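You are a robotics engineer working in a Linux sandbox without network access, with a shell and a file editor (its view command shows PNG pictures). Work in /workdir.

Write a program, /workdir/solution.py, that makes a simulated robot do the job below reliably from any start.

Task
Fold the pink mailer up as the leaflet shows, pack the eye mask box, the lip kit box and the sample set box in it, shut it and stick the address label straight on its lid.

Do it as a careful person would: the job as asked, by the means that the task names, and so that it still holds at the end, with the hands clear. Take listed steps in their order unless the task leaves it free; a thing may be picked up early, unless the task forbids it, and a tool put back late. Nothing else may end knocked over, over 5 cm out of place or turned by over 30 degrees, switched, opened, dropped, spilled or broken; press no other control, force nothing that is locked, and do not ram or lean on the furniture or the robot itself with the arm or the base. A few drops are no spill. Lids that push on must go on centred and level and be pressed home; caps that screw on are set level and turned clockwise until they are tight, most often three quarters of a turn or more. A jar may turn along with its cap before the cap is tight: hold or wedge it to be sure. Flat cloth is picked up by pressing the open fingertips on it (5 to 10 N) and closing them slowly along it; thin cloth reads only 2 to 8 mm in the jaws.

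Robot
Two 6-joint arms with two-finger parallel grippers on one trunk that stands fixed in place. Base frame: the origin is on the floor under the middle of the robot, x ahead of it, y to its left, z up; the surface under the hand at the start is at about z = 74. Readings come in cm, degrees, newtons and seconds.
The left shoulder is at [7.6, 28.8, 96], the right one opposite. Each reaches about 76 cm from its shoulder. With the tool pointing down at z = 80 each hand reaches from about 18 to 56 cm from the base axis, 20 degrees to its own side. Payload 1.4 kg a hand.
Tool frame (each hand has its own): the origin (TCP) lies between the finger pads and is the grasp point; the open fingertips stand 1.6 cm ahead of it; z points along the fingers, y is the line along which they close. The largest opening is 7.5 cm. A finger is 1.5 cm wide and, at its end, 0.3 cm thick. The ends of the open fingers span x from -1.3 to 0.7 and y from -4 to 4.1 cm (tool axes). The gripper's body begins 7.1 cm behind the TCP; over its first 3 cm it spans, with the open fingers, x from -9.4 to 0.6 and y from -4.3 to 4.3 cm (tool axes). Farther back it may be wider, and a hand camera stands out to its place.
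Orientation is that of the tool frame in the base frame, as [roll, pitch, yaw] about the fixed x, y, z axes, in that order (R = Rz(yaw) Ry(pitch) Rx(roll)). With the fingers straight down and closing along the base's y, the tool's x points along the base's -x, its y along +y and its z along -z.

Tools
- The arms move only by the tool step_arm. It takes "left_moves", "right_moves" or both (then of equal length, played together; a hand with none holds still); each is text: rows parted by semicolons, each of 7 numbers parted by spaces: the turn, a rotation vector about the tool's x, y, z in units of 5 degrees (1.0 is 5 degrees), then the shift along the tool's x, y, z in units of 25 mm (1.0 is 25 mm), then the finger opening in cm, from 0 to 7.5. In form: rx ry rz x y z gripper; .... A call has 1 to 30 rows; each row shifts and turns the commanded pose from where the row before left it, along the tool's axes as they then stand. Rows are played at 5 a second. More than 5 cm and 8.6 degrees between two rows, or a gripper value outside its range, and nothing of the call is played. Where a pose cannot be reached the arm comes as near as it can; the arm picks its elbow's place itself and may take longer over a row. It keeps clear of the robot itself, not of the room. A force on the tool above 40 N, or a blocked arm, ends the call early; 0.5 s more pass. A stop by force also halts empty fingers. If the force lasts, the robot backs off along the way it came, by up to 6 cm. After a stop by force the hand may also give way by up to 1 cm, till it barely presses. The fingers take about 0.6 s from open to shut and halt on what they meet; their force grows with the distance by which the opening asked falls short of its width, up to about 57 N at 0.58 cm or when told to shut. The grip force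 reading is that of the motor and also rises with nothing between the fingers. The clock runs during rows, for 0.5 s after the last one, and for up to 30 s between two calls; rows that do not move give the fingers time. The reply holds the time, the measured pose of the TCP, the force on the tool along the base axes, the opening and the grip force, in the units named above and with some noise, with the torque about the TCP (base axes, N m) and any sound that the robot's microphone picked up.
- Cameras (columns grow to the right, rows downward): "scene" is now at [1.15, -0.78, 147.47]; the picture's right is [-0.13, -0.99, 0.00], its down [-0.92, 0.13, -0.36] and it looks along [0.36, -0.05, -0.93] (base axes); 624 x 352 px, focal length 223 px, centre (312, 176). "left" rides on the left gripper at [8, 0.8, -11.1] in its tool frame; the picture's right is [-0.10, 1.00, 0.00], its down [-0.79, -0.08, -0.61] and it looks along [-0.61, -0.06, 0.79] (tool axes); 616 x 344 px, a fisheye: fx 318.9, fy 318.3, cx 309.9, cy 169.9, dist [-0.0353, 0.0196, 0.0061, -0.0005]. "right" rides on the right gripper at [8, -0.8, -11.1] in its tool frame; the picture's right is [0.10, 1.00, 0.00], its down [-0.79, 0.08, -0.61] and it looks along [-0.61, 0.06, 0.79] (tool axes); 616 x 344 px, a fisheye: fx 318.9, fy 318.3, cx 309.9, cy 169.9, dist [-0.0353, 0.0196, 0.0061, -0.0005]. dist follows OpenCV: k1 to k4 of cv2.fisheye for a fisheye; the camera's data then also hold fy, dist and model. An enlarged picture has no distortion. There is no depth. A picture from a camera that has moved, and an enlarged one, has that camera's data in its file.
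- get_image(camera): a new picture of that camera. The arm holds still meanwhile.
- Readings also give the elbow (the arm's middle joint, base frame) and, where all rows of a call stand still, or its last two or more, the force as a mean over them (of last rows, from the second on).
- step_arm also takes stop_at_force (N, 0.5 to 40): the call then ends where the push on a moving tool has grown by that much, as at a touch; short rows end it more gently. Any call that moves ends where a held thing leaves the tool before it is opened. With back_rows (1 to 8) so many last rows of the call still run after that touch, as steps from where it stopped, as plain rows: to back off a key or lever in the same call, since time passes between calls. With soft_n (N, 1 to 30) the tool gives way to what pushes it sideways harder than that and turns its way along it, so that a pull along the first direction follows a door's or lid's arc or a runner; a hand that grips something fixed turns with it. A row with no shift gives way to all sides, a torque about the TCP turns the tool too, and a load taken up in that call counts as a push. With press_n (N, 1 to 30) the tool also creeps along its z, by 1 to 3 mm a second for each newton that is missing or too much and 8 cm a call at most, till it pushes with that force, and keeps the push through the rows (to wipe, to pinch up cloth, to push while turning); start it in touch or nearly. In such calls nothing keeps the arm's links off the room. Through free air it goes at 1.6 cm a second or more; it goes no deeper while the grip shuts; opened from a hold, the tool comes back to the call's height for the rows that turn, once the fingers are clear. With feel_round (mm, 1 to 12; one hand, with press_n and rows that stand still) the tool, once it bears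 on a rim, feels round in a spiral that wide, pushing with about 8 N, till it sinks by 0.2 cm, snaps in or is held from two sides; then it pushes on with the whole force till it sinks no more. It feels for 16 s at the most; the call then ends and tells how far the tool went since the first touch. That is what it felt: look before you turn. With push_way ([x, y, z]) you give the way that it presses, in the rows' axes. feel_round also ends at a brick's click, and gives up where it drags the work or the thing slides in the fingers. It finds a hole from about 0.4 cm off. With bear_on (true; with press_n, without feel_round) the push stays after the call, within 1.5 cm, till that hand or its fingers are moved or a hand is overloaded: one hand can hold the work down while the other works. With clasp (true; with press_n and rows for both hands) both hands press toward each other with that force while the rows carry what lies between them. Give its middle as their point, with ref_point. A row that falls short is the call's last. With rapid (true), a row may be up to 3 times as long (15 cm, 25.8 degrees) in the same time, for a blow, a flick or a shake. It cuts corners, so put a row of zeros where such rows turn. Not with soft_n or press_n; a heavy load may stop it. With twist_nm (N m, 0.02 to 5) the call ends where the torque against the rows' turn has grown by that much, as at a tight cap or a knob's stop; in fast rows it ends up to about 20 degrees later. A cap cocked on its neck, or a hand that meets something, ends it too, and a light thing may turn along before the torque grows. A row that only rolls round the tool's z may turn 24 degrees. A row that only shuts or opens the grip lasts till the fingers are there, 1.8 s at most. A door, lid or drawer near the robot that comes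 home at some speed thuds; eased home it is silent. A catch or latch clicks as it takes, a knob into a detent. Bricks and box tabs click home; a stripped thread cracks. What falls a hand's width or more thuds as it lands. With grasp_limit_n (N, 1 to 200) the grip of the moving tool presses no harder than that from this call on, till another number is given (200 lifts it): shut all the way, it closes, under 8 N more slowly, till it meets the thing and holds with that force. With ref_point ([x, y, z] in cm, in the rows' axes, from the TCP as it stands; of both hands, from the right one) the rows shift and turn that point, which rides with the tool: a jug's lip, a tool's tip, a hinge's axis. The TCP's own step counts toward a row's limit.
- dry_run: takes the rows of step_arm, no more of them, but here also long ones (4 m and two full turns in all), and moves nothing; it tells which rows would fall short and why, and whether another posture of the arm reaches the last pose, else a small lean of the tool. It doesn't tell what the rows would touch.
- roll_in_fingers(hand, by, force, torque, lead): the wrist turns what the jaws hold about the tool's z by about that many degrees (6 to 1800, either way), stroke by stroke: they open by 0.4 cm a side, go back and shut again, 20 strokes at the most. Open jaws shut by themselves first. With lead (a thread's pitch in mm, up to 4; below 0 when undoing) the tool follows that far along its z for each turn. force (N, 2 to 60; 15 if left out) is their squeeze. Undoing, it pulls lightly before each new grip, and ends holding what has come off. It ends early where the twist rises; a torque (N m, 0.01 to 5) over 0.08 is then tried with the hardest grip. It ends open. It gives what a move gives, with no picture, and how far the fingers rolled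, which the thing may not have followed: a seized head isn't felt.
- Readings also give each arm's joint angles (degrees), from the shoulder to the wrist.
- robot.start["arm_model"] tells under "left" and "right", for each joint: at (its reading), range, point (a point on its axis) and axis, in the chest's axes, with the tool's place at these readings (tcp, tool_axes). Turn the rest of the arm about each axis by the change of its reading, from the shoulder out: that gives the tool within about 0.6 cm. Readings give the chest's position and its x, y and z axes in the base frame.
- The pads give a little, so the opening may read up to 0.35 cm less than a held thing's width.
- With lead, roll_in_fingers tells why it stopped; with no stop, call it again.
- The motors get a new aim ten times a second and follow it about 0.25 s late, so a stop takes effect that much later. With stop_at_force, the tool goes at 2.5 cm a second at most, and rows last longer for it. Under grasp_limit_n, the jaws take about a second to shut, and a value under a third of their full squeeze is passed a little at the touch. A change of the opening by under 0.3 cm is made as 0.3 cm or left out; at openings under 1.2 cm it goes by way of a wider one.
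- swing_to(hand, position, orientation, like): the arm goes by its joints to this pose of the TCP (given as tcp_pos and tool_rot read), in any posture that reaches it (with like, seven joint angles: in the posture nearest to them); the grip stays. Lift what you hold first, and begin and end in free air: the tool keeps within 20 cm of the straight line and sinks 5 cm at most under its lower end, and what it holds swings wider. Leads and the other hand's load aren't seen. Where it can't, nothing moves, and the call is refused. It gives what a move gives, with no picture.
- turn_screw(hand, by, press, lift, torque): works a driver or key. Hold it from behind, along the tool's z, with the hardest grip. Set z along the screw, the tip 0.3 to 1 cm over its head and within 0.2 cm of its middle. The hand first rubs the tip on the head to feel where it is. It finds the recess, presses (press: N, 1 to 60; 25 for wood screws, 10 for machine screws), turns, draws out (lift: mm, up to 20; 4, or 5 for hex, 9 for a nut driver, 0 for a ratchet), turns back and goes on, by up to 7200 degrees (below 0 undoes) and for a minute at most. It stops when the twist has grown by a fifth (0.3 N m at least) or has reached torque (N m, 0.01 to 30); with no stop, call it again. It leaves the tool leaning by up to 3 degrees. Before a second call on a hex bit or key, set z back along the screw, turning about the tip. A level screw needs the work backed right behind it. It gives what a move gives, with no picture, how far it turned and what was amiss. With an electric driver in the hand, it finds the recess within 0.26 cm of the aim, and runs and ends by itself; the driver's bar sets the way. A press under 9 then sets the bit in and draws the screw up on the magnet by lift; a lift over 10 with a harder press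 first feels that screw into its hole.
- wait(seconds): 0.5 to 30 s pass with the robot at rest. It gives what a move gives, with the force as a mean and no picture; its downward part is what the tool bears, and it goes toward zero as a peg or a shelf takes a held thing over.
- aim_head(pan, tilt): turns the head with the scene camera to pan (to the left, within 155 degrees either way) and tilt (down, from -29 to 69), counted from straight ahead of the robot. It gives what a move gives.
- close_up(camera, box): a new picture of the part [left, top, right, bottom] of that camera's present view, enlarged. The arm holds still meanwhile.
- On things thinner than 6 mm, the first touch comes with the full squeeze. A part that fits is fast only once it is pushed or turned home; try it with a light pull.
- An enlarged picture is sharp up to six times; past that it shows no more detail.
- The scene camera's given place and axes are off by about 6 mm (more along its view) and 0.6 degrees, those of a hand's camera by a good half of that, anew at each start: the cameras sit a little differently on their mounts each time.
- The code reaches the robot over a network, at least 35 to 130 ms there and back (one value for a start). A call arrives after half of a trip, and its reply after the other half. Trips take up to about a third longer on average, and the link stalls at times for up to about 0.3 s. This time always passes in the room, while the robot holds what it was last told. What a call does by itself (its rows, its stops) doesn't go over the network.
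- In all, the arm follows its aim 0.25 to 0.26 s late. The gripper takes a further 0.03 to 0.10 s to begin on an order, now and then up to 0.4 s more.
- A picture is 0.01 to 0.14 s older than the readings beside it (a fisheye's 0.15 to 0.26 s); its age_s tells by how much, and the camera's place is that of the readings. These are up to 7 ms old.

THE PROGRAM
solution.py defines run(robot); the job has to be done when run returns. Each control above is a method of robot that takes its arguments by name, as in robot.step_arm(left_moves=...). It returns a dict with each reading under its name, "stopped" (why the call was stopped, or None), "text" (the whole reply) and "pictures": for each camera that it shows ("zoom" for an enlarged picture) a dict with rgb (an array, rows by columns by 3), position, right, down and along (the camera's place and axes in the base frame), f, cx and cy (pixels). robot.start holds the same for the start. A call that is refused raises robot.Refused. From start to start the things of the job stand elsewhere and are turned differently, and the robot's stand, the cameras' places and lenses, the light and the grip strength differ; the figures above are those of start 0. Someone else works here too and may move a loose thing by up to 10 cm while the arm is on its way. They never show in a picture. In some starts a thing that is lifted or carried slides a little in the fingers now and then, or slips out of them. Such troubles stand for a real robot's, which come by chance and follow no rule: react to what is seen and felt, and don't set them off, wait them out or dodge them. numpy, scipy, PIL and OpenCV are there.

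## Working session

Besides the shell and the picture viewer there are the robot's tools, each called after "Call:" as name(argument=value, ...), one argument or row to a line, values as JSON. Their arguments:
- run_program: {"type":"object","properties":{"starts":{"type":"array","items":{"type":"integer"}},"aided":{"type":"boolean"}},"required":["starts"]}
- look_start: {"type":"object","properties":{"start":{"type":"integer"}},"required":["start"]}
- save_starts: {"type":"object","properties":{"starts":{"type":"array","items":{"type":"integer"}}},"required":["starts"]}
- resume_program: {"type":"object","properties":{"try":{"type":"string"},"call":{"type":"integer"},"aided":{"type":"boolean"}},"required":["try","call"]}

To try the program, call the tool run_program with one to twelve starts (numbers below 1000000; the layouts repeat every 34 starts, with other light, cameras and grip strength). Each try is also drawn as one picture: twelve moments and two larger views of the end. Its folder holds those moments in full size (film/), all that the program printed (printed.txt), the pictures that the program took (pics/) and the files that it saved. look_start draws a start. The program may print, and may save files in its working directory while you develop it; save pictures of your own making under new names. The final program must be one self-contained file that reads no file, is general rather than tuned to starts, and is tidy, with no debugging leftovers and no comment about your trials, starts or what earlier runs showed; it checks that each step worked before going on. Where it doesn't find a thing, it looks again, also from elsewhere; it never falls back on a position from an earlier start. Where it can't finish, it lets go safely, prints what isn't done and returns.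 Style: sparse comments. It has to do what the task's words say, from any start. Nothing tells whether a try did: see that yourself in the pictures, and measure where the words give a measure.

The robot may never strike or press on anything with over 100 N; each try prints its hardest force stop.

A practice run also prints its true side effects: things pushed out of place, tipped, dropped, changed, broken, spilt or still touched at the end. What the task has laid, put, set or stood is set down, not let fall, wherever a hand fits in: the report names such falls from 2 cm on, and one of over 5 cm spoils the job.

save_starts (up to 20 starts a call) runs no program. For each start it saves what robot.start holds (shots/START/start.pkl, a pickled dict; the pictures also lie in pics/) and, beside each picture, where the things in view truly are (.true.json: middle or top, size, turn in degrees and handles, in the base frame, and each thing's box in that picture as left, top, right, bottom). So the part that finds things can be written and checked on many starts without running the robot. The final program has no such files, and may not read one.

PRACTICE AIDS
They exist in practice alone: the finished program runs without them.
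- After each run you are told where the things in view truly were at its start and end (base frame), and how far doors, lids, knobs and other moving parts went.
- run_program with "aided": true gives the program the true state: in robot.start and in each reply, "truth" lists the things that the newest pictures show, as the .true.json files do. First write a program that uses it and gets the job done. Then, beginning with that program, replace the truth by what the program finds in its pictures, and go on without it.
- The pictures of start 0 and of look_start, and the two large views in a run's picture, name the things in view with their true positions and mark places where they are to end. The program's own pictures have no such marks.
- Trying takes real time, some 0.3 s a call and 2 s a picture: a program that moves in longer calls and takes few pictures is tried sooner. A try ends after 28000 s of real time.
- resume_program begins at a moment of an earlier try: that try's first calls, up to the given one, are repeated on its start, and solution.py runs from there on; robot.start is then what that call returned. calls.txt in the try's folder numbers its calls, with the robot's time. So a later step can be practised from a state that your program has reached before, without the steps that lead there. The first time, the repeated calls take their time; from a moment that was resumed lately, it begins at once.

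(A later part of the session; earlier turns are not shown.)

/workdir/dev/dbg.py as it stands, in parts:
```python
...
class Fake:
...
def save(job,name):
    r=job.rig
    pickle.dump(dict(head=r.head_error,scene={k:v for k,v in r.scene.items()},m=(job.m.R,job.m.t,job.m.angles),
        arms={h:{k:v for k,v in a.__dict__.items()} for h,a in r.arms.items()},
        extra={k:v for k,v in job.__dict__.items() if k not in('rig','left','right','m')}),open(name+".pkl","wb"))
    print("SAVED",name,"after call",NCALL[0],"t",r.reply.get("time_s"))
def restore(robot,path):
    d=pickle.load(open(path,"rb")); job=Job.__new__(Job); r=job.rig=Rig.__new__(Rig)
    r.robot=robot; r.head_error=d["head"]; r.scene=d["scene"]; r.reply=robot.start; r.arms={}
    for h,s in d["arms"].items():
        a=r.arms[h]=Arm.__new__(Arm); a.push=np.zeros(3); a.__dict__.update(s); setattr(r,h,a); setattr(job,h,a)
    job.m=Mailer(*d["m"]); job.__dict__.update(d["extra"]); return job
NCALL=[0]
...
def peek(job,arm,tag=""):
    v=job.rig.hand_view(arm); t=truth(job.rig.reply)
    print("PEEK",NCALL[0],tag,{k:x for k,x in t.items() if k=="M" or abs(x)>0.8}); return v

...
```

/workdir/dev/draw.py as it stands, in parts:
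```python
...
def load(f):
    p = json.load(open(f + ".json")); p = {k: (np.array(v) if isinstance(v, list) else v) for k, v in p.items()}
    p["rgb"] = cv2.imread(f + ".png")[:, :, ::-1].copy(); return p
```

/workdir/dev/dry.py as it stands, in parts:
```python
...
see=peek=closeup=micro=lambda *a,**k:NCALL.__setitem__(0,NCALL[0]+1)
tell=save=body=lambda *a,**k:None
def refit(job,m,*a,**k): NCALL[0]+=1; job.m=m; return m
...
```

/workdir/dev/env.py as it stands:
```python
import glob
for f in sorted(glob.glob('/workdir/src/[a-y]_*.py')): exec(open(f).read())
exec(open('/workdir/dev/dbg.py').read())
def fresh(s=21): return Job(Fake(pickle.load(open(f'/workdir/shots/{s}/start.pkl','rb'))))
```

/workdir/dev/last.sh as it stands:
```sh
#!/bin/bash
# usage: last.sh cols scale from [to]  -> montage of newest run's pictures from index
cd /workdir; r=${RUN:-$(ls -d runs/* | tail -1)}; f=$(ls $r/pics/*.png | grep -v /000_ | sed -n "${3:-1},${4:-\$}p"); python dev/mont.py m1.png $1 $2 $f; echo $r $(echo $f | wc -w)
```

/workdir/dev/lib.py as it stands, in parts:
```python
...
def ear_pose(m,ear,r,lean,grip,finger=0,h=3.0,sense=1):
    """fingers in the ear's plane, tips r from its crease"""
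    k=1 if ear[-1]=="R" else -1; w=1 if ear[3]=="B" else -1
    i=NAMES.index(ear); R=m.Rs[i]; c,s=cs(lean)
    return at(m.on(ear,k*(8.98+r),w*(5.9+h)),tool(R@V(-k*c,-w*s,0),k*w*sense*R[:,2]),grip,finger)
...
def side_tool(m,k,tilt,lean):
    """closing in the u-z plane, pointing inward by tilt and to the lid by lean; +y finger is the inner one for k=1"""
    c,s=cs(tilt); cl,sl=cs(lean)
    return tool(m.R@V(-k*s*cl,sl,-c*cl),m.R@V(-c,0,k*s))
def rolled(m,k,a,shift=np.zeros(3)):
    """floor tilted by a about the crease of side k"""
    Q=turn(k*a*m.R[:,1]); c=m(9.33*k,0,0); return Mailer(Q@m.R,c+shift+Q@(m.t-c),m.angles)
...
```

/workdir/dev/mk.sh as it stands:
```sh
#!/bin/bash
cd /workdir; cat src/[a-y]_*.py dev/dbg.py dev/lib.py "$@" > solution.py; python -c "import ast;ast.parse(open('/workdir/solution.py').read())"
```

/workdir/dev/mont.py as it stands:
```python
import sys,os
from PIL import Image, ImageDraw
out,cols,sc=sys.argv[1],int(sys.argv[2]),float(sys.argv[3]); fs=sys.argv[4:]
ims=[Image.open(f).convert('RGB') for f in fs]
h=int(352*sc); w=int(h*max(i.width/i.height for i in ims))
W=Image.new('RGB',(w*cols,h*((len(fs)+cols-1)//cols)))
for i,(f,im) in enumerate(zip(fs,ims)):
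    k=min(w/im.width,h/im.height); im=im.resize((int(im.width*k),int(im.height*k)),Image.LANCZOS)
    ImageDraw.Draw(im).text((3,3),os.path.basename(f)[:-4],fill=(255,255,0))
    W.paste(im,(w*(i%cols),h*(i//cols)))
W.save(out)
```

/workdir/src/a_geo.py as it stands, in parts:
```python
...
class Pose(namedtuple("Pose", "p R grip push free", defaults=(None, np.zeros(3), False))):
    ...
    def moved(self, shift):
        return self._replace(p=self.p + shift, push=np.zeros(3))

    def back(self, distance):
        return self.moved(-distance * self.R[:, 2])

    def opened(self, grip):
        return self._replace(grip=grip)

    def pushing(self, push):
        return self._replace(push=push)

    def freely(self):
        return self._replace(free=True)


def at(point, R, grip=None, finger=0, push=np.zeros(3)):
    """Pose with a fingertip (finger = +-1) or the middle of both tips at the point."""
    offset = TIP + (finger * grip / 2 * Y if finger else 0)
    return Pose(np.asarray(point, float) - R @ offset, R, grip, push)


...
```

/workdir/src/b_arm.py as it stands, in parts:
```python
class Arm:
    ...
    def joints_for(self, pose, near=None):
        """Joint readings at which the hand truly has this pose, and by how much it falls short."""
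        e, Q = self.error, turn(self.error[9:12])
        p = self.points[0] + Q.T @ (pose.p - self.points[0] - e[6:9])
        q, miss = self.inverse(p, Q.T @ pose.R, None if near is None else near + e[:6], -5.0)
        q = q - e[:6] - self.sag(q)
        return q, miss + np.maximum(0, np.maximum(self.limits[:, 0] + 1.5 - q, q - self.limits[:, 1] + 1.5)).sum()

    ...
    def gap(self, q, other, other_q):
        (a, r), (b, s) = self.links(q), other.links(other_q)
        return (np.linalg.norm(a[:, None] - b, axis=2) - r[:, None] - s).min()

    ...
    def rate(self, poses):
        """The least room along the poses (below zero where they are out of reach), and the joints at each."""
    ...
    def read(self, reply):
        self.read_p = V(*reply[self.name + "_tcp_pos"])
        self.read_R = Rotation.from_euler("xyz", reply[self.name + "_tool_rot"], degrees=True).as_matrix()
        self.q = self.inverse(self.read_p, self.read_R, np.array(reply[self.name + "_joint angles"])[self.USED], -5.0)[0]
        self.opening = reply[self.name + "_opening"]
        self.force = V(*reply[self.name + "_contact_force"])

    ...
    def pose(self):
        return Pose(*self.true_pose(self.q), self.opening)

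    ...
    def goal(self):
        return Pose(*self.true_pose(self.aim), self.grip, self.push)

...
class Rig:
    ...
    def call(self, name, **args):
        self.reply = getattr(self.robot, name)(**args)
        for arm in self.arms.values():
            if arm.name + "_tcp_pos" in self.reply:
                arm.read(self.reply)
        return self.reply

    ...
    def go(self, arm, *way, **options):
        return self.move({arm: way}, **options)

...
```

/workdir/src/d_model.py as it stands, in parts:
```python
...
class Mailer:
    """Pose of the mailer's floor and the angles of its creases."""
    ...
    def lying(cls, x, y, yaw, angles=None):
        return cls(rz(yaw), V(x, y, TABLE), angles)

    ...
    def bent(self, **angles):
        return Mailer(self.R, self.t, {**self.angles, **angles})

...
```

```bash
cd /workdir && cat runs/043_start4/printed.txt; dev/last.sh 3 0.8; cat runs/040_start4/solution.py | sed -n '/^def run/,$p'; cat runs/039_start4/solution.py | sed -n '/^def run/,$p';  cat runs/037_start4/solution.py | sed -n '/^def run/,$p'; cat dev/e034.py
```

```text
SEE 118 down {'M': ([42.7, -0.8, 74.3], -93.0, 1), 'topR': 32.1, 'innerR': 112.1, 'outerR': 89.5, 'earBR': 89.4, 'earFR': 89.5, 'earFL': 1.2, 'front': 90.4, 'back': 74.5, 'wingR': -9.9}
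SEE 120 wait {'M': ([42.8, -0.8, 74.3], -93.0, 1), 'topR': 41.7, 'innerR': 114.5, 'outerR': 89.5, 'earBR': 89.4, 'earFR': 89.5, 'earFL': 1.2, 'front': 90.4, 'wingR': -9.9, 'back': 78.7}
again [121] right tip [6.05 0.48 3.59] goal [ 6.22 -0.01  2.59] F [0.16 0.61 0.3 ] dq [ 0.19 -1.68  0.7  -1.2   0.82 -1.09] open 3.2
SEE 122  {'M': ([42.8, -0.8, 74.3], -93.0, 1), 'innerR': 102.4, 'outerR': 89.9, 'topR': 44.7, 'earFR': 89.6, 'earBR': 91.0, 'earFL': 1.2, 'front': 90.5, 'back': 79.2, 'wingR': -9.9}
   NOTE 123 stopped in row 3 (right hand): the held thing left the tool; the commanded pose is now the measured one
2.2 [124] right tip [7.17 0.62 3.44] goal [ 7.12 -0.01  2.59] F [ 0.82 -1.55  3.3 ] dq [-0.28 -1.1  -0.12 -0.24  0.5  -0.28] open 2.08
5.9
PEEK 125  {'M': ([42.9, -0.8, 74.3], -93.0, 1), 'innerR': 114.1, 'outerR': 89.6, 'topR': 47.0, 'earBR': 89.5, 'earFR': 89.5, 'earFL': 1.2, 'front': 90.4, 'back': 79.7, 'wingR': -9.9}
2.2 [126] right tip [7.19 0.58 3.44] goal [ 7.12 -0.01  2.59] F [ 2.41 -1.43  1.8 ] dq [-0.21 -1.1  -0.13 -0.19  0.52 -0.39] open 2.01
PEEK 127  {'M': ([42.9, -0.8, 74.3], -93.0, 1), 'innerR': 115.0, 'outerR': 89.7, 'topR': 47.2, 'earBR': 89.5, 'earFR': 89.5, 'earFL': 1.2, 'front': 90.4, 'back': 80.7, 'wingR': -9.9}
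1.2 [128] right tip [7.97 0.67 3.35] goal [ 8.12 -0.01  2.59] F [-0.75  0.65  1.5 ] dq [-0.23 -0.66 -0.7   0.05  0.24 -0.44] open 1.16
6.1
PEEK 129  {'M': ([42.9, -0.7, 74.3], -93.0, 1), 'innerR': 122.3, 'outerR': 90.4, 'topR': 52.1, 'earBR': 89.9, 'earFR': 90.0, 'earFL': 1.2, 'front': 90.7, 'back': 81.0, 'wingR': -9.9}
1.2 [130] right tip [8.03 0.68 3.34] goal [ 8.12 -0.01  2.59] F [1.12 1.08 1.3 ] dq [-0.3  -0.63 -0.77  0.17  0.16 -0.48] open 1.09
PEEK 131  {'M': ([42.9, -0.7, 74.3], -93.0, 1), 'innerR': 121.1, 'outerR': 90.4, 'topR': 54.6, 'earBR': 89.9, 'earFR': 90.0, 'earFL': 1.2, 'front': 90.7, 'back': 81.5, 'wingR': -9.9}
0 [132] right tip [8.3  0.67 3.33] goal [ 9.32 -0.01  2.59] F [-1.27  0.91  0.8 ] dq [ 0.29 -0.5  -0.79 -0.43  0.31 -0.26] open 0.82
40.8
PEEK 133  {'M': ([42.9, -0.7, 74.3], -93.0, 1), 'innerR': 122.0, 'outerR': 90.5, 'topR': 57.5, 'earBR': 90.0, 'earFR': 89.9, 'earFL': 1.2, 'front': 90.7, 'wingR': -9.9, 'back': 81.6}
0 [134] right tip [8.3  0.66 3.32] goal [ 9.32 -0.01  2.59] F [-1.87  0.97  1.9 ] dq [ 0.28 -0.51 -0.75 -0.48  0.27 -0.35] open 0.82
PEEK 135  {'M': ([42.9, -0.7, 74.3], -93.0, 1), 'innerR': 121.3, 'outerR': 90.4, 'topR': 58.2, 'earBR': 90.0, 'earFR': 89.9, 'earFL': 1.1, 'front': 90.8, 'wingR': -9.9, 'back': 81.8}
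runs/043_start4 10
def run(robot):
    job=restore(robot,"/workdir/runs/039_start4/ears.pkl"); NCALL[0]=81; rig=job.rig
    L,Rt=job.left,job.right; A=L.goal
    rig.go(L,A.moved(-3*Z),A.moved(-3*Z),speed=1); tell(job,L,"press")
    A=L.pose; rig.go(L,A.opened(0),A.opened(1.5),A.opened(1.5),A.opened(1.5))
    m=refit(job,job.m.bent(front=80,back=64,earBR=88,earFR=84),dict(front=4,back=5,earBR=6,earFR=6,wingR=8))
    rig.go(L,wall_pose(m,85,1.5,lean=32),*[wall_pose(m,91,0,lean=32)]*4); tell(job,L,"H2")
    def bp(th,g): return at(m.bent(back=th,earBR=90).on("earBR",8.98+3.2,5.9+3.2),side_tool(m,1,0,35+(th-90)*0.4),g)
    S=bp(64,4); rig.go(Rt,S.back(7).freely(),S); peek(job,Rt)
    rig.go(Rt,*[bp(64,0)]*4,*[bp(th,0) for th in (72,80,88,94,94)]); see(job,"pulled",uvz=(4,0,3),half=20)
    S=bp(84,3); rig.go(Rt,bp(84,0),S,S,S.back(7)); job.park(Rt)
    m=refit(job,m.bent(front=90,back=77),dict(front=3,back=5,earBR=6,earFR=6,wingR=8)); save(job,"ready")
    m3=Mailer.lying(36,8,-90)
    way=[wall_pose(rolled(between(m,m3,t),1,50*t),92,0,lean=32) for t in np.linspace(0,1,9)]
    rig.go(L,*way); tell(job,L); see(job); rig.call("wait",seconds=4)
    rig.go(L,*way[::-1],way[0].pushing(-3*Z))
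    m=refit(job,m.bent(outerR=25),dict(front=3,back=5,earBR=6,earFR=6,outerR=8,innerR=4)); save(job,"pre")
    way=roll_way(m); U=m.R[:,0]
    rig.go(Rt,way[0].moved(5*U+5*Z).freely(),way[0].moved(5*U),way[0])
    for a,b in ((1,3),(3,5),(5,7),(7,9),(9,11),(11,13)):
        rig.go(Rt,*way[a:b],speed=1.5); tell(job,Rt,b,1); peek(job,Rt); see(job,uvz=(6,0,3),half=20)
    save(job,"rolled")
def run(robot):
    job=restore(robot,"/workdir/runs/037_start4/creep.pkl"); NCALL[0]=56; rig=job.rig
    L,Rt=job.left,job.right; m1=job.m
    def ep(mm,a,th,g=0,lean=34,f=0,h=3.6): return ear_pose(mm.bent(earBR=a,back=th),"earBR",2.4,lean,g,f,h=h)
    m2=job.m=Mailer.lying(39,1,-102)
    rig.go(Rt,ep(m1,14,80,2),*[ep(m1,14,80)]*3,*[ep(between(m1,m2,t),14+10*t,80-40*t) for t in np.linspace(0,1,6)],speed=2,spin=4); see(job)
    mp=pitched(m2,28); wp=lambda g,off:wall_pose(mp,30,g,lean=32,off=off); A=wp(7,-1.5)
    rig.go(L,A.back(6).moved(6*Z).freely(),A.back(6),A,speed=2); peek(job,L)
    rig.go(L,wp(5,-1),wp(3,-.5),wp(1,0),wp(0,0),wp(0,0),wp(0,0)); tell(job,L,"H2")
    m=Mailer.lying(39,1,-96); T=np.linspace(0,1,8)
    rig.move({L:[wall_pose(pitched(between(m2,m,t),28*(1-t)),30+62*t,0,lean=32) for t in T],Rt:[ep(between(m2,m,t),24,40+50*t,1.5) for t in T]},together=True); tell(job,L,"down")
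    A=Rt.goal._replace(grip=3); rig.go(Rt,A,A,A.back(6)); job.park(Rt)
    m=refit(job,m.bent(front=88,back=75,earBR=15),dict(front=4,back=8,earBR=10,wingR=8)); save(job,"h2")
    U=m.R[:,0]
    def back(a): return at(m.bent(back=72,earBR=a).on("earBR",8.98+3.5,5.9+1.4,-0.35),side_tool(m,1,45,np.interp(a,(0,130),(0,40))),0)
    S=back(-20)
    rig.go(Rt,S.moved(6*U+6*Z).freely(),S._replace(p=S.p+4*U),S)
    for a0,a1 in ((0,90),(105,165)):
        rig.go(Rt,*[back(a) for a in range(a0,a1+1,15)],speed=2); tell(job,Rt,a1); peek(job,Rt); see(job,uvz=(4,0,3),half=20)
    rig.call("wait",seconds=10)
    rig.go(Rt,*[back(a) for a in range(150,59,-15)],back(60).moved(4*U+6*Z))
    def front(a): c,s=cs(a); return at(m(9+3.6*c+0.4*s,-5.9+3.6*s-0.6*c,3.8),side_tool(m,1,20,np.interp(a,(0,120),(10,0))),0)
    S=front(-30)
    rig.go(Rt,S.moved(8*Z).freely(),S)
    rig.go(Rt,*[front(a) for a in range(-15,181,15)],speed=2); tell(job,Rt,"front"); see(job,uvz=(4,0,3),half=20)
    rig.go(Rt,*[front(a) for a in range(165,59,-15)],front(60).moved(4*U+8*Z)); job.park(Rt); see(job,uvz=(4,0,3),half=20); save(job,"ears")
    m0=Mailer.lying(39,1,-96); m3=Mailer.lying(36,8,-90)
    way=[wall_pose(rolled(between(m0,m3,t),1,48*t),92,0,lean=32) for t in np.linspace(0,1,9)]
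    rig.go(L,*way); tell(job,L); see(job); rig.call("wait",seconds=4)
    rig.go(L,*way[::-1]); see(job); save(job,"pre")
def run(robot):
    job=restore(robot,"/workdir/runs/034_start4/ear.pkl"); NCALL[0]=32; rig=job.rig
    L,Rt=job.left,job.right
    m1=Mailer.lying(36,1,-113); m2=Mailer.lying(38,0,-80)
    def ep(mm,a,th,g=0,lean=34,f=0,h=3.6): return ear_pose(mm.bent(earBR=a,back=th),"earBR",2.4,lean,g,f,h=h)
    def sweep(th,g=0): return ep(between(m1,m2,np.clip((th-20)/70,0,1)),np.interp(th,(0,60,90,115),(42,22,10,0)),th,g)
    rig.go(Rt,*[sweep(th) for th in range(10,141,10)]); job.m=m2
    def probe(tag):
        see(job,tag+" max")
        rig.go(Rt,*[sweep(th) for th in range(130,79,-10)],sweep(80,3.5),sweep(80,3.5),sweep(80,3.5)); see(job,tag+" rest")
        rig.go(Rt,sweep(80,2),sweep(80),sweep(80),*[sweep(th) for th in range(90,141,10)],sweep(145))
    rig.call("wait",seconds=20); probe("20")
    rig.call("wait",seconds=30); probe("50")
    for i in range(2): rig.call("wait",seconds=30)
    probe("110")
    rig.go(Rt,sweep(148)); rig.call("wait",seconds=30); see(job,"hard max")
    rig.go(Rt,*[sweep(th) for th in range(140,79,-10)],sweep(80,3.5),sweep(80,3.5),sweep(80,3.5)); see(job,"hard rest")
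    rig.call("wait",seconds=30); see(job,"30 later"); save(job,"creep")
def between(a,b,t): return Mailer.lying(*(a.t+t*(b.t-a.t))[:2],a.yaw+t*wrap(b.yaw-a.yaw))
def run(robot):
    job=restore(robot,"/workdir/runs/021_start4/cal.pkl"); NCALL[0]=18; rig=job.rig; m=job.m
    L,Rt=job.left,job.right; U,W=m.R[:,0],m.R[:,1]
    RH=ori(-30,12); P=m(-4,5,0.3); gh=7
    d=-U; f=-1; R=scoop_tool(d,8,f); E=m(14.42,8.8); g=4; H=E+5.44*d+0.15*Z
    def arc(a,tilt=8,r=5.44,F=6): c,s=cs(a); return at(H+r*(-c*d+s*Z),scoop_tool(d,tilt,f),g,f,F*(cs(a/2)[0]*d-cs(a/2)[1]*Z))
    rig.move({L:[at(P+8*Z,RH,gh),at(P+1*Z,RH,gh)],Rt:[at(E-1.5*d+8*Z,R,g,f),at(E-1.5*d+1.5*Z,R,g,f)]})
    rig.go(L,at(P,RH,gh),at(P,RH,gh,push=-16*Z),speed=0.7)
    rig.go(Rt,at(E-1.0*d+0.1*Z,R,g,f),at(E-1.0*d+0.1*Z,R,g,f,-1.5*Z),at(E+0.1*Z,R,g,f,-1*Z),at(E+0.1*Z,R,g,f,-1*Z+6*d),speed=0.7)
    rig.go(Rt,*[arc(a) for a in range(4,57,4)]); tell(job,Rt,"lift",f); micro(job,Rt,f,half=40)
    rig.go(Rt,arc(45,8,6.2,0),arc(25,25,8,0),arc(3,42,7,0),speed=2); micro(job,Rt,f,half=60)
    rig.go(Rt,arc(4,42,4.5,0),arc(15,42,3.2,0),arc(42,45,2.4,0),speed=1); tell(job,Rt,"in",f); micro(job,Rt,f,half=60)
    def ep(mm,a,th,g=0,lean=34,f=0,h=3.6): return ear_pose(mm.bent(earBR=a,back=th),"earBR",2.4,lean,g,f,h=h)
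    rig.go(Rt,*[ep(m,45,0,g,0,f,2.9) for g in (3,2,1)],*[ep(m,45,0,0,0,0,2.9)]*3); tell(job,Rt,"shut")
    if Rt.opening<0.1 and robot.__class__.__name__!="Dry": return
    rig.go(L,at(P+1*Z,RH,gh),at(P+10*Z,RH,gh),job.park_pose(L))
    m1=Mailer.lying(36,1,-113); m2=Mailer.lying(39,0,-88)
    rig.go(Rt,*[ep(between(m,m1,t),45,6,0,0,0,2.9) for t in np.linspace(0,1,6)],ep(m1,42,0,0,0,0,2.9),speed=2); job.m=m1
    rig.go(Rt,ep(m1,42,0,1.5,0,0,2.9),ep(m1,42,0,1.5,0,0,2.9),ep(m1,42,0,1.5),*[ep(m1,42,0)]*4); tell(job,Rt,"regrasp"); see(job); save(job,"ear")
    def sweep(th): return ep(between(m1,m2,np.clip((th-20)/70,0,1)),np.interp(th,(0,60,90,115),(42,22,10,0)),th)
    a0=0
    for a1 in (60,100,125,140):
        rig.go(Rt,*[sweep(th) for th in np.linspace(a0,a1,7)[1:]]); a0=a1; job.m=between(m1,m2,np.clip((a1-20)/70,0,1)); tell(job,Rt,a1); see(job)
    rig.go(Rt,*[ep(m2,np.interp(th,(40,100),(18,4)),th) for th in range(130,39,-10)]); see(job)
    mp=pitched(m2,18); A=wall_pose(mp,45,6,lean=25)
    rig.go(L,A._replace(p=A.p-7*A.R[:,2]+8*Z),A._replace(p=A.p-7*A.R[:,2])); peek(job,L); save(job,"pitched")
```

View /workdir/m1.png

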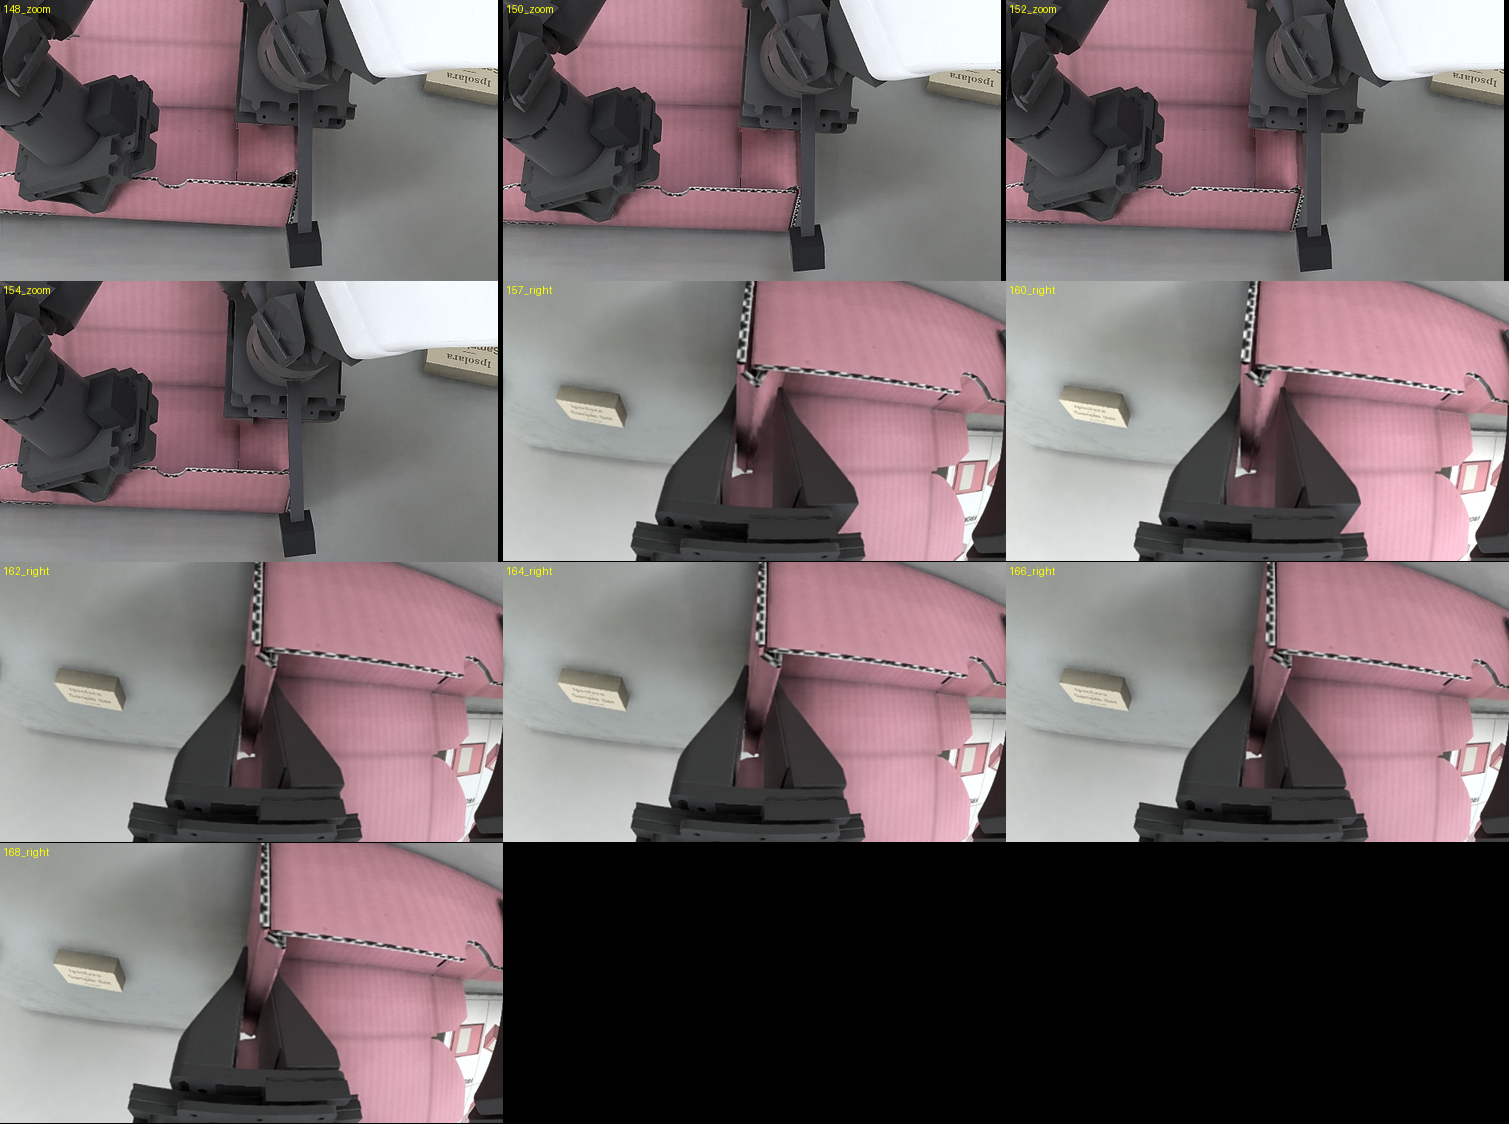

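View /workdir/runs/043_start4/film.png

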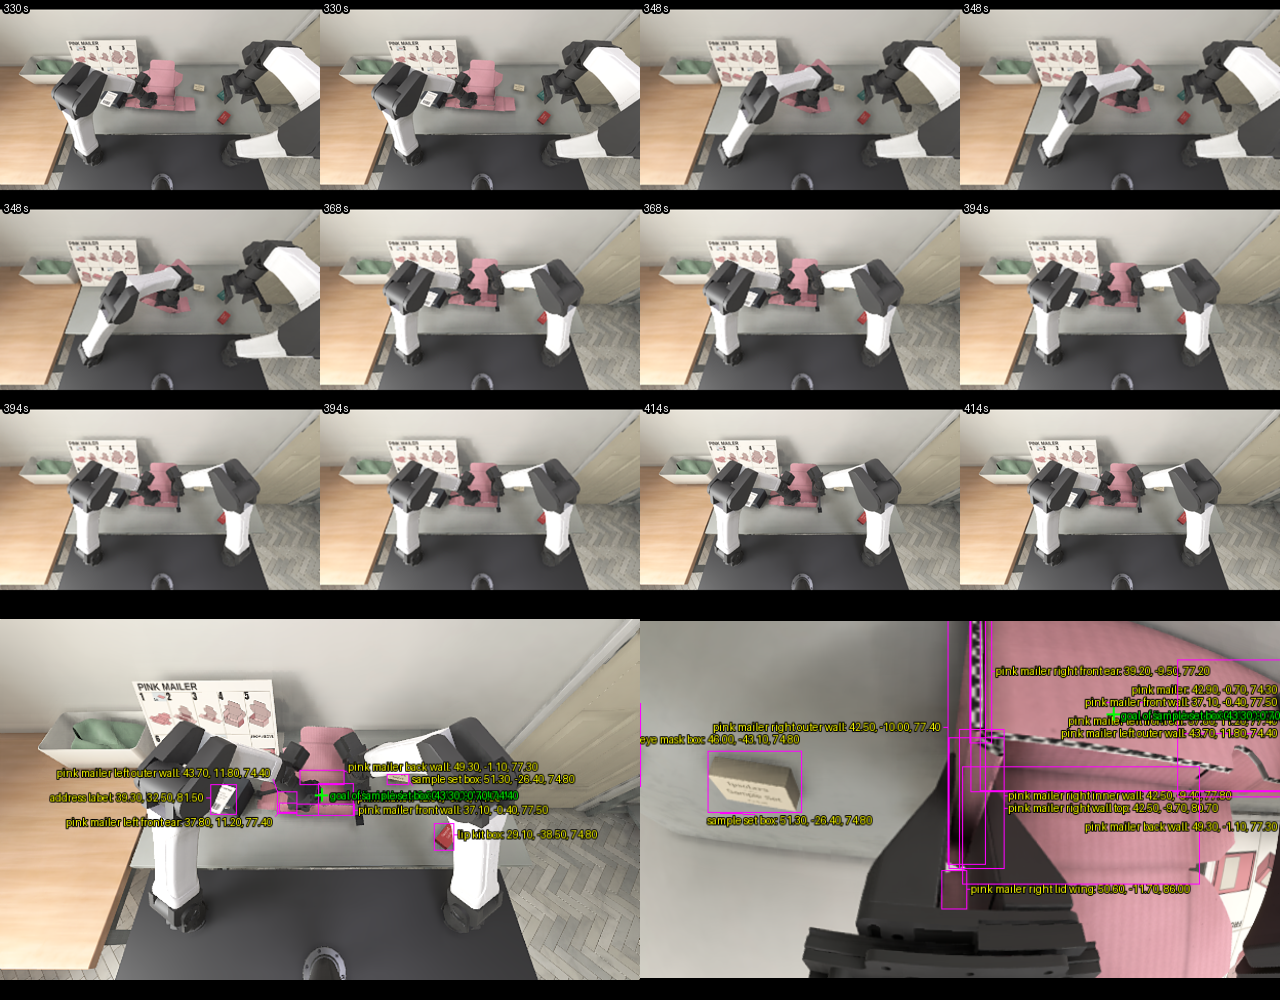

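```bash
cd /workdir && cat > dev/e.py <<'EOF'
def run(robot):
    job=restore(robot,"/workdir/runs/040_start4/rolled.pkl"); NCALL[0]=116; rig=job.rig; m=job.m
    L,Rt=job.left,job.right
    rig.go(L,L.goal.moved(-2.2*Z),speed=1)
    def P(u,z,g): return at(m(u,0,z),side_tool(m,1,0,25),g,1)
    rig.call("wait",seconds=20); see(job,"wait",uvz=(6,0,3),half=20)
    rig.go(Rt,P(5.0,4.6,4.8),P(6.2,4.4,3.2),P(7.2,4.4,2.2),speed=1); tell(job,Rt,"again",1); see(job,uvz=(6,0,3),half=20)
    for N,F in ((6,12),(6,18),(12,25)):
        A=P(9.0,4.2,0)
        rig.go(Rt,A,A,A,A,A,A,grasp_limit_n=N); tell(job,Rt,"shut",1); print(rig.reply["right_gripper_force"]); peek(job,Rt)
        rig.go(Rt,A.pushing(-F*Z),A.pushing(-F*Z)); tell(job,Rt,"drag",1); peek(job,Rt)
        rig.call("wait",seconds=8); tell(job,Rt,"held",1); peek(job,Rt)
        A=P(7.9,3.6,1.6); rig.go(Rt,A._replace(p=Rt.pose.p),A,P(7.9,4.4,1.6),P(7.9,4.4,1.6)); peek(job,Rt,"open")
    save(job,"drag")
EOF
dev/mk.sh dev/e.py && python dev/dry.py
```

```text
0
0
0
dry ok 145
```

Call:
resume_program(
  try="040_start4",
  call=116,
  aided=true,
)

```text
start 4: the program ran to its end; ended at 439 s after 29 calls; force stops 0; side effects: parcel front is still touched; parcel right side is still touched; parcel right inner is still touched; picture: runs/044_start4/film.png
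truly, at the start (base frame, cm): pink mailer middle [36.6, -5.0, 74.1], turned -91.0 degrees; eye mask box middle [46.0, -43.1, 74.8], turned -52.0 degrees; pink mailer inside top [37.0, -5.0, 74.3], turned -91.0 degrees; lip kit box middle [29.1, -38.5, 74.8], turned -45.0 degrees; sample set box middle [51.3, -26.4, 74.8], turned 76.0 degrees; address label middle [39.3, 32.5, 81.5], turned -111.0 degrees; pink mailer right inner wall middle [36.3, -24.4, 74.1], turned to 0.0 degrees (shut 90.0, open 0.0); label feeder middle [42.6, 31.2, 77.7], turned -111.0 degrees; pink mailer right wall top middle [36.4, -21.0, 74.1], turned to 0.0 degrees (shut 90.0, open 0.0); pink mailer right front ear middle [27.5, -16.5, 74.1], turned to -0.0 degrees (shut 90.0, open 0.0); pink mailer right outer wall middle [36.4, -17.5, 74.1], turned to -0.0 degrees (shut 90.0, open 0.0); pink mailer right back ear middle [45.4, -16.8, 74.1], turned to 0.0 degrees (shut 90.0, open 0.0); pink mailer front wall middle [27.6, -4.9, 74.1], turned to 0.0 degrees (shut 90.0, open 0.0); pink mailer left inner wall middle [37.0, 14.4, 74.1], turned to 0.0 degrees (shut 90.0, open 0.0); mailer leaflet middle [63.4, 36.2, 87.3], turned -90.0 degrees; pink mailer left wall top middle [36.9, 11.0, 74.1], turned to 0.0 degrees (shut 90.0, open 0.0)
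truly, at the end (base frame, cm): pink mailer middle [42.7, -1.8, 74.4], turned -94.0 degrees; eye mask box middle [46.0, -43.1, 74.8], turned -52.0 degrees; pink mailer inside top [43.1, -1.9, 74.5], turned -94.0 degrees; lip kit box middle [29.1, -38.5, 74.8], turned -45.0 degrees; sample set box middle [51.3, -26.4, 74.8], turned 76.0 degrees; address label middle [39.3, 32.5, 81.5], turned -111.0 degrees; pink mailer right inner wall middle [42.2, -9.9, 78.2], turned to 117.6 degrees (shut 90.0, open 0.0); pink mailer right outer wall middle [42.1, -11.1, 77.7], turned to 90.0 degrees (shut 90.0, open 0.0); pink mailer right wall top middle [42.1, -10.8, 81.0], turned to 51.0 degrees (shut 90.0, open 0.0); pink mailer right front ear middle [38.9, -10.5, 77.5], turned to 89.6 degrees (shut 90.0, open 0.0); pink mailer right back ear middle [45.8, -11.0, 77.8], turned to 89.6 degrees (shut 90.0, open 0.0); pink mailer left front ear middle [37.8, 10.2, 77.2], turned to 1.1 degrees (shut 90.0, open 0.0); pink mailer front wall middle [36.9, -1.4, 77.5], turned to 90.6 degrees (shut 90.0, open 0.0); pink mailer left outer wall middle [43.6, 10.6, 74.2], turned to 0.9 degrees (shut 90.0, open 0.0); pink mailer back wall middle [49.1, -2.2, 77.4], turned to 81.5 degrees (shut 90.0, open 0.0); pink mailer left wall top middle [43.9, 14.1, 74.2], turned to 0.0 degrees (shut 90.0, open 0.0)
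truly, parts that move: pink mailer right inner wall turns from 90 (shut) to 0 (open) degrees: 0 at the start, 0 to 122.3 on the way, 117.6 at the end; pink mailer right wall top turns from 90 (shut) to 0 (open) degrees: 0 at the start, 0 to 61.1 on the way, 51 at the end; pink mailer right front ear turns from 90 (shut) to 0 (open) degrees: -0 at the start, -0 to 90 on the way, 89.6 at the end; pink mailer right outer wall turns from 90 (shut) to 0 (open) degrees: -0 at the start, -0 to 90.4 on the way, 90 at the end; pink mailer right back ear turns from 90 (shut) to 0 (open) degrees: 0 at the start, 0 to 90.7 on the way, 89.6 at the end; pink mailer front wall turns from 90 (shut) to 0 (open) degrees: 0 at the start, 0 to 91.4 on the way, 90.6 at the end; pink mailer left inner wall turns from 90 (shut) to 0 (open) degrees: 0 at the start, 0 to 0 on the way, 0 at the end; pink mailer left wall top turns from 90 (shut) to 0 (open) degrees: 0 at the start, -0.5 to 0 on the way, 0 at the end
ck': 81.6}
PEEK 129 open {'M': ([42.6, -1.5, 74.3], -94.0, 1), 'innerR': 120.8, 'outerR': 90.3, 'topR': 47.7, 'earFR': 89.8, 'earBR': 89.9, 'earFL': 1.2, 'front': 91.0, 'back': 81.4, 'wingR': -9.9}
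shut [130] right tip [ 8.79 -0.49  4.02] goal [ 9.02 -0.01  4.19] F [-1.33  0.4  -0.5 ] dq [ 0.1  -0.57  1.4  -0.53  0.22 -0.72] open 1.22
3.4
PEEK 131  {'M': ([42.7, -1.6, 74.4], -94.0, 1), 'innerR': 121.4, 'outerR': 90.4, 'topR': 52.1, 'earFR': 90.0, 'earBR': 89.9, 'earFL': 1.2, 'front': 90.9, 'outerL': 0.9, 'back': 81.4, 'wingR': -9.9}
drag [132] right tip [ 9.36 -1.21  2.52] goal [ 9.02 -0.01  4.19] F [-3.12  2.98  7.5 ] dq [ 0.02  1.33  2.05 -1.03 -0.23 -0.47] open 0.92
PEEK 133  {'M': ([42.6, -1.6, 74.2], -94.0, 1), 'innerR': 120.2, 'outerR': 90.4, 'topR': 59.3, 'earFR': 89.9, 'earBR': 90.0, 'earFL': 1.2, 'front': 90.8, 'back': 81.6}
held [134] right tip [ 9.48 -1.4   2.33] goal [ 9.02 -0.01  4.19] F [-1.99  1.26  7.1 ] dq [ 0.02  1.37  2.52 -1.32 -0.26 -0.41] open 0.92
PEEK 135  {'M': ([42.5, -1.7, 74.2], -95.0, 1), 'innerR': 118.8, 'outerR': 90.4, 'earFR': 90.0, 'topR': 60.8, 'earBR': 90.0, 'earFL': 1.1, 'front': 90.9, 'back': 82.0}
PEEK 137 open {'M': ([42.7, -1.8, 74.3], -94.0, 1), 'innerR': 117.5, 'topR': 50.6, 'outerR': 90.0, 'earFR': 89.6, 'earBR': 89.6, 'earFL': 1.1, 'front': 90.4, 'back': 81.5, 'wingR': -9.9}
shut [138] right tip [ 9.24 -0.54  4.01] goal [ 9.02 -0.01  4.19] F [ 0.25  0.72 -0.3 ] dq [-0.   -0.63  1.44 -0.08  0.65 -0.64] open 0.92
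9.8
PEEK 139  {'M': ([42.7, -1.8, 74.4], -94.0, 1), 'innerR': 121.3, 'topR': 57.1, 'outerR': 90.4, 'earFR': 90.0, 'earBR': 90.0, 'earFL': 1.1, 'front': 90.4, 'wingR': -9.9, 'back': 81.6}
drag [140] right tip [ 9.71 -1.61  1.87] goal [ 9.02 -0.01  4.19] F [-4.51  2.88 12.2 ] dq [-0.1   2.14  2.38 -0.95 -0.25 -0.02] open 0.92
PEEK 141  {'M': ([42.6, -1.7, 74.2], -94.0, 0), 'innerR': 119.2, 'outerR': 90.4, 'earFR': 90.0, 'topR': 60.4, 'earBR': 90.0, 'earFL': 1.1, 'front': 90.5, 'back': 81.8}
held [142] right tip [ 9.71 -1.72  1.66] goal [ 9.02 -0.01  4.19] F [-2.99  2.59 11.1 ] dq [-0.1   2.42  2.46 -1.09 -0.45 -0.06] open 0.92
PEEK 143  {'M': ([42.6, -1.8, 74.2], -95.0, 0), 'innerR': 118.5, 'outerR': 90.4, 'earFR': 89.9, 'topR': 61.1, 'earBR': 90.0, 'earFL': 1.1, 'front': 91.1, 'back': 82.1}
PEEK 145 open {'M': ([42.7, -1.8, 74.4], -94.0, 1), 'innerR': 117.6, 'outerR': 90.0, 'topR': 51.0, 'earFR': 89.6, 'earBR': 89.6, 'earFL': 1.1, 'front': 90.6, 'outerL': 0.9, 'back': 81.5}
SAVED drag after call 145 t None
```

```bash
cd /workdir && cat > dev/t.py <<'EOF'
exec(open('/workdir/dev/env.py').read()); exec(open('/workdir/dev/lib.py').read())
job=restore(Fake(pickle.load(open('/workdir/shots/4/start.pkl','rb'))),"/workdir/runs/044_start4/drag.pkl")
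L,Rt=job.left,job.right
print(job.m.t,job.m.yaw, Rt.pose.p, L.pose.p)
for x,y,yaw in ((41.9,-2.3,-94),(38,0,-94),(38,0,-100)):
  m=Mailer.lying(x,y,yaw,dict(back=86,front=90))
  qR=Rt.joints_for(at(m(8.9,0,4),side_tool(m,1,0,25),1,1))[0]
  for ea in (0,20,40):
    for lean in (20,34,45,55):
        P=ear_pose(m.bent(earBL=ea),"earBL",2.4,lean,3,0,h=3.0)
        r,q=L.rate([P]); print((x,y,yaw),ea,lean,round(r,1),q[0].round(),round(L.gap(q[0],Rt,qR),1))
EOF
python dev/t.py
```

```text
[42.61 -1.66 74.  ] -94.16343453405324 [ 40.46 -10.79  79.39] [36.56  4.58 77.09]
(41.9, -2.3, -94) 0 20 -1.8 [  7.  58.  83.  33.  20. -75.] 20.0
(41.9, -2.3, -94) 0 34 2.1 [ 10.  54.  81.  38.  34. -73.] 18.2
(41.9, -2.3, -94) 0 45 5.2 [ 14.  53.  78.  42.  45. -70.] 16.3
(41.9, -2.3, -94) 0 55 7.9 [ 17.  53.  74.  47.  55. -68.] 14.4
(41.9, -2.3, -94) 20 20 -1.4 [  9.  46. 117. -30.  32. -30.] 19.1
(41.9, -2.3, -94) 20 34 2.5 [ 12.  42. 109.  -3.  43. -39.] 17.0
(41.9, -2.3, -94) 20 45 5.6 [ 16.  42. 100.  13.  53. -42.] 15.3
(41.9, -2.3, -94) 20 55 8.3 [ 19.  44.  91.  25.  61. -43.] 13.7
(41.9, -2.3, -94) 40 20 -1.1 [ 15.  43. 133. -58.  54.  -9.] 17.0
(41.9, -2.3, -94) 40 34 2.9 [ 18.  36. 124. -27.  61. -16.] 15.2
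(41.9, -2.3, -94) 40 45 6.0 [ 20.  36. 113.  -6.  66. -19.] 13.7
(41.9, -2.3, -94) 40 55 8.6 [ 22.  39. 102.  11.  72. -21.] 12.5
(38, 0, -94) 0 20 -1.9 [  4.  53.  94.  34.  20. -83.] 19.9
(38, 0, -94) 0 34 2.1 [  8.  47.  95.  34.  34. -76.] 18.0
(38, 0, -94) 0 45 5.1 [ 12.  45.  93.  36.  45. -73.] 16.1
(38, 0, -94) 0 55 7.8 [ 16.  45.  90.  40.  55. -70.] 14.3
(38, 0, -94) 20 20 -1.5 [  6.  41. 128. -33.  30. -33.] 18.9
(38, 0, -94) 20 34 2.5 [ 10.  36. 120.  -7.  42. -42.] 16.9
(38, 0, -94) 20 45 5.6 [ 14.  35. 113.   8.  52. -44.] 15.1
(38, 0, -94) 20 55 8.2 [ 18.  37. 105.  20.  61. -45.] 13.5
(38, 0, -94) 40 20 -1.1 [ 13.  40. 144. -64.  52. -10.] 16.8
(38, 0, -94) 40 34 2.9 [ 16.  30. 135. -32.  59. -17.] 15.0
(38, 0, -94) 40 45 5.9 [ 19.  29. 126. -11.  66. -20.] 13.6
(38, 0, -94) 40 55 8.6 [ 21.  31. 115.   6.  71. -22.] 12.3
(38, 0, -100) 0 20 -1.9 [  5.  61.  77.  56.  21. -97.] 19.8
(38, 0, -100) 0 34 2.1 [  9.  54.  82.  48.  34. -86.] 18.0
(38, 0, -100) 0 45 5.2 [ 13.  51.  82.  47.  45. -80.] 16.1
(38, 0, -100) 0 55 7.9 [ 16.  49.  81.  48.  55. -76.] 14.2
(38, 0, -100) 20 20 -1.5 [  6.  44. 118. -17.  26. -43.] 18.9
(38, 0, -100) 20 34 2.5 [ 10.  40. 111.   4.  39. -50.] 16.9
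(38, 0, -100) 20 45 5.6 [ 14.  39. 105.  17.  50. -52.] 15.1
(38, 0, -100) 20 55 8.2 [ 18.  40.  98.  27.  59. -51.] 13.5
(38, 0, -100) 40 20 -1.1 [ 11.  40. 138. -56.  46. -15.] 16.8
(38, 0, -100) 40 34 2.9 [ 15.  33. 129. -25.  55. -23.] 15.0
(38, 0, -100) 40 45 5.9 [ 18.  32. 120.  -5.  62. -26.] 13.6
(38, 0, -100) 40 55 8.6 [ 21.  34. 110.  11.  69. -28.] 12.3
```

```bash
cd /workdir && cat > dev/e.py <<'EOF'
def run(robot):
    job=restore(robot,"/workdir/runs/044_start4/drag.pkl"); NCALL[0]=145; rig=job.rig; m=m0=job.m
    L,Rt=job.left,job.right
    def P(u,z,g): return at(m0(u,0,z),side_tool(m0,1,0,25),g,1)
    A=P(9.0,3.8,0)
    rig.go(Rt,A,A,A,A,A,A,grasp_limit_n=14); tell(job,Rt,"shut",1); peek(job,Rt)
    B=L.goal.opened(2.5); rig.go(L,B,B,B,B.back(7)); peek(job,Rt,"L off")
    m=Mailer.lying(41.9,-2.3,-94,dict(front=88,back=81,outerR=90,topR=58,innerR=120,earBR=90,earFR=90,wingR=-10))
    def ep(mm,th,g): return ear_pose(mm.bent(back=th),"earBL",2.4,34,g,0,h=3.0)
    S=ep(m,81,4); rig.go(L,S.back(6).moved(8*Z).freely(),S.back(6)); v=peek(job,L)
    m=refit(job,m,dict(front=3,back=3),more=[v])
    rig.go(L,ep(m,81,4),*[ep(m,81,0)]*4); peek(job,Rt,"pinch")
    for th in (88,94,100):
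        rig.go(L,ep(m,th,0),ep(m,th,0),speed=1); tell(job,L,th); peek(job,Rt,th)
    save(job,"upright")
    rig.go(Rt,A.pushing(-20*Z),A.pushing(-20*Z)); tell(job,Rt,"drag",1); peek(job,Rt)
    rig.call("wait",seconds=4); tell(job,Rt,"held",1); peek(job,Rt)
    C=Rt.pose.opened(3); rig.go(Rt,C,C,C,C); peek(job,Rt,"open")
EOF
dev/mk.sh dev/e.py && python dev/dry.py
```

```text
dry ok 166
```

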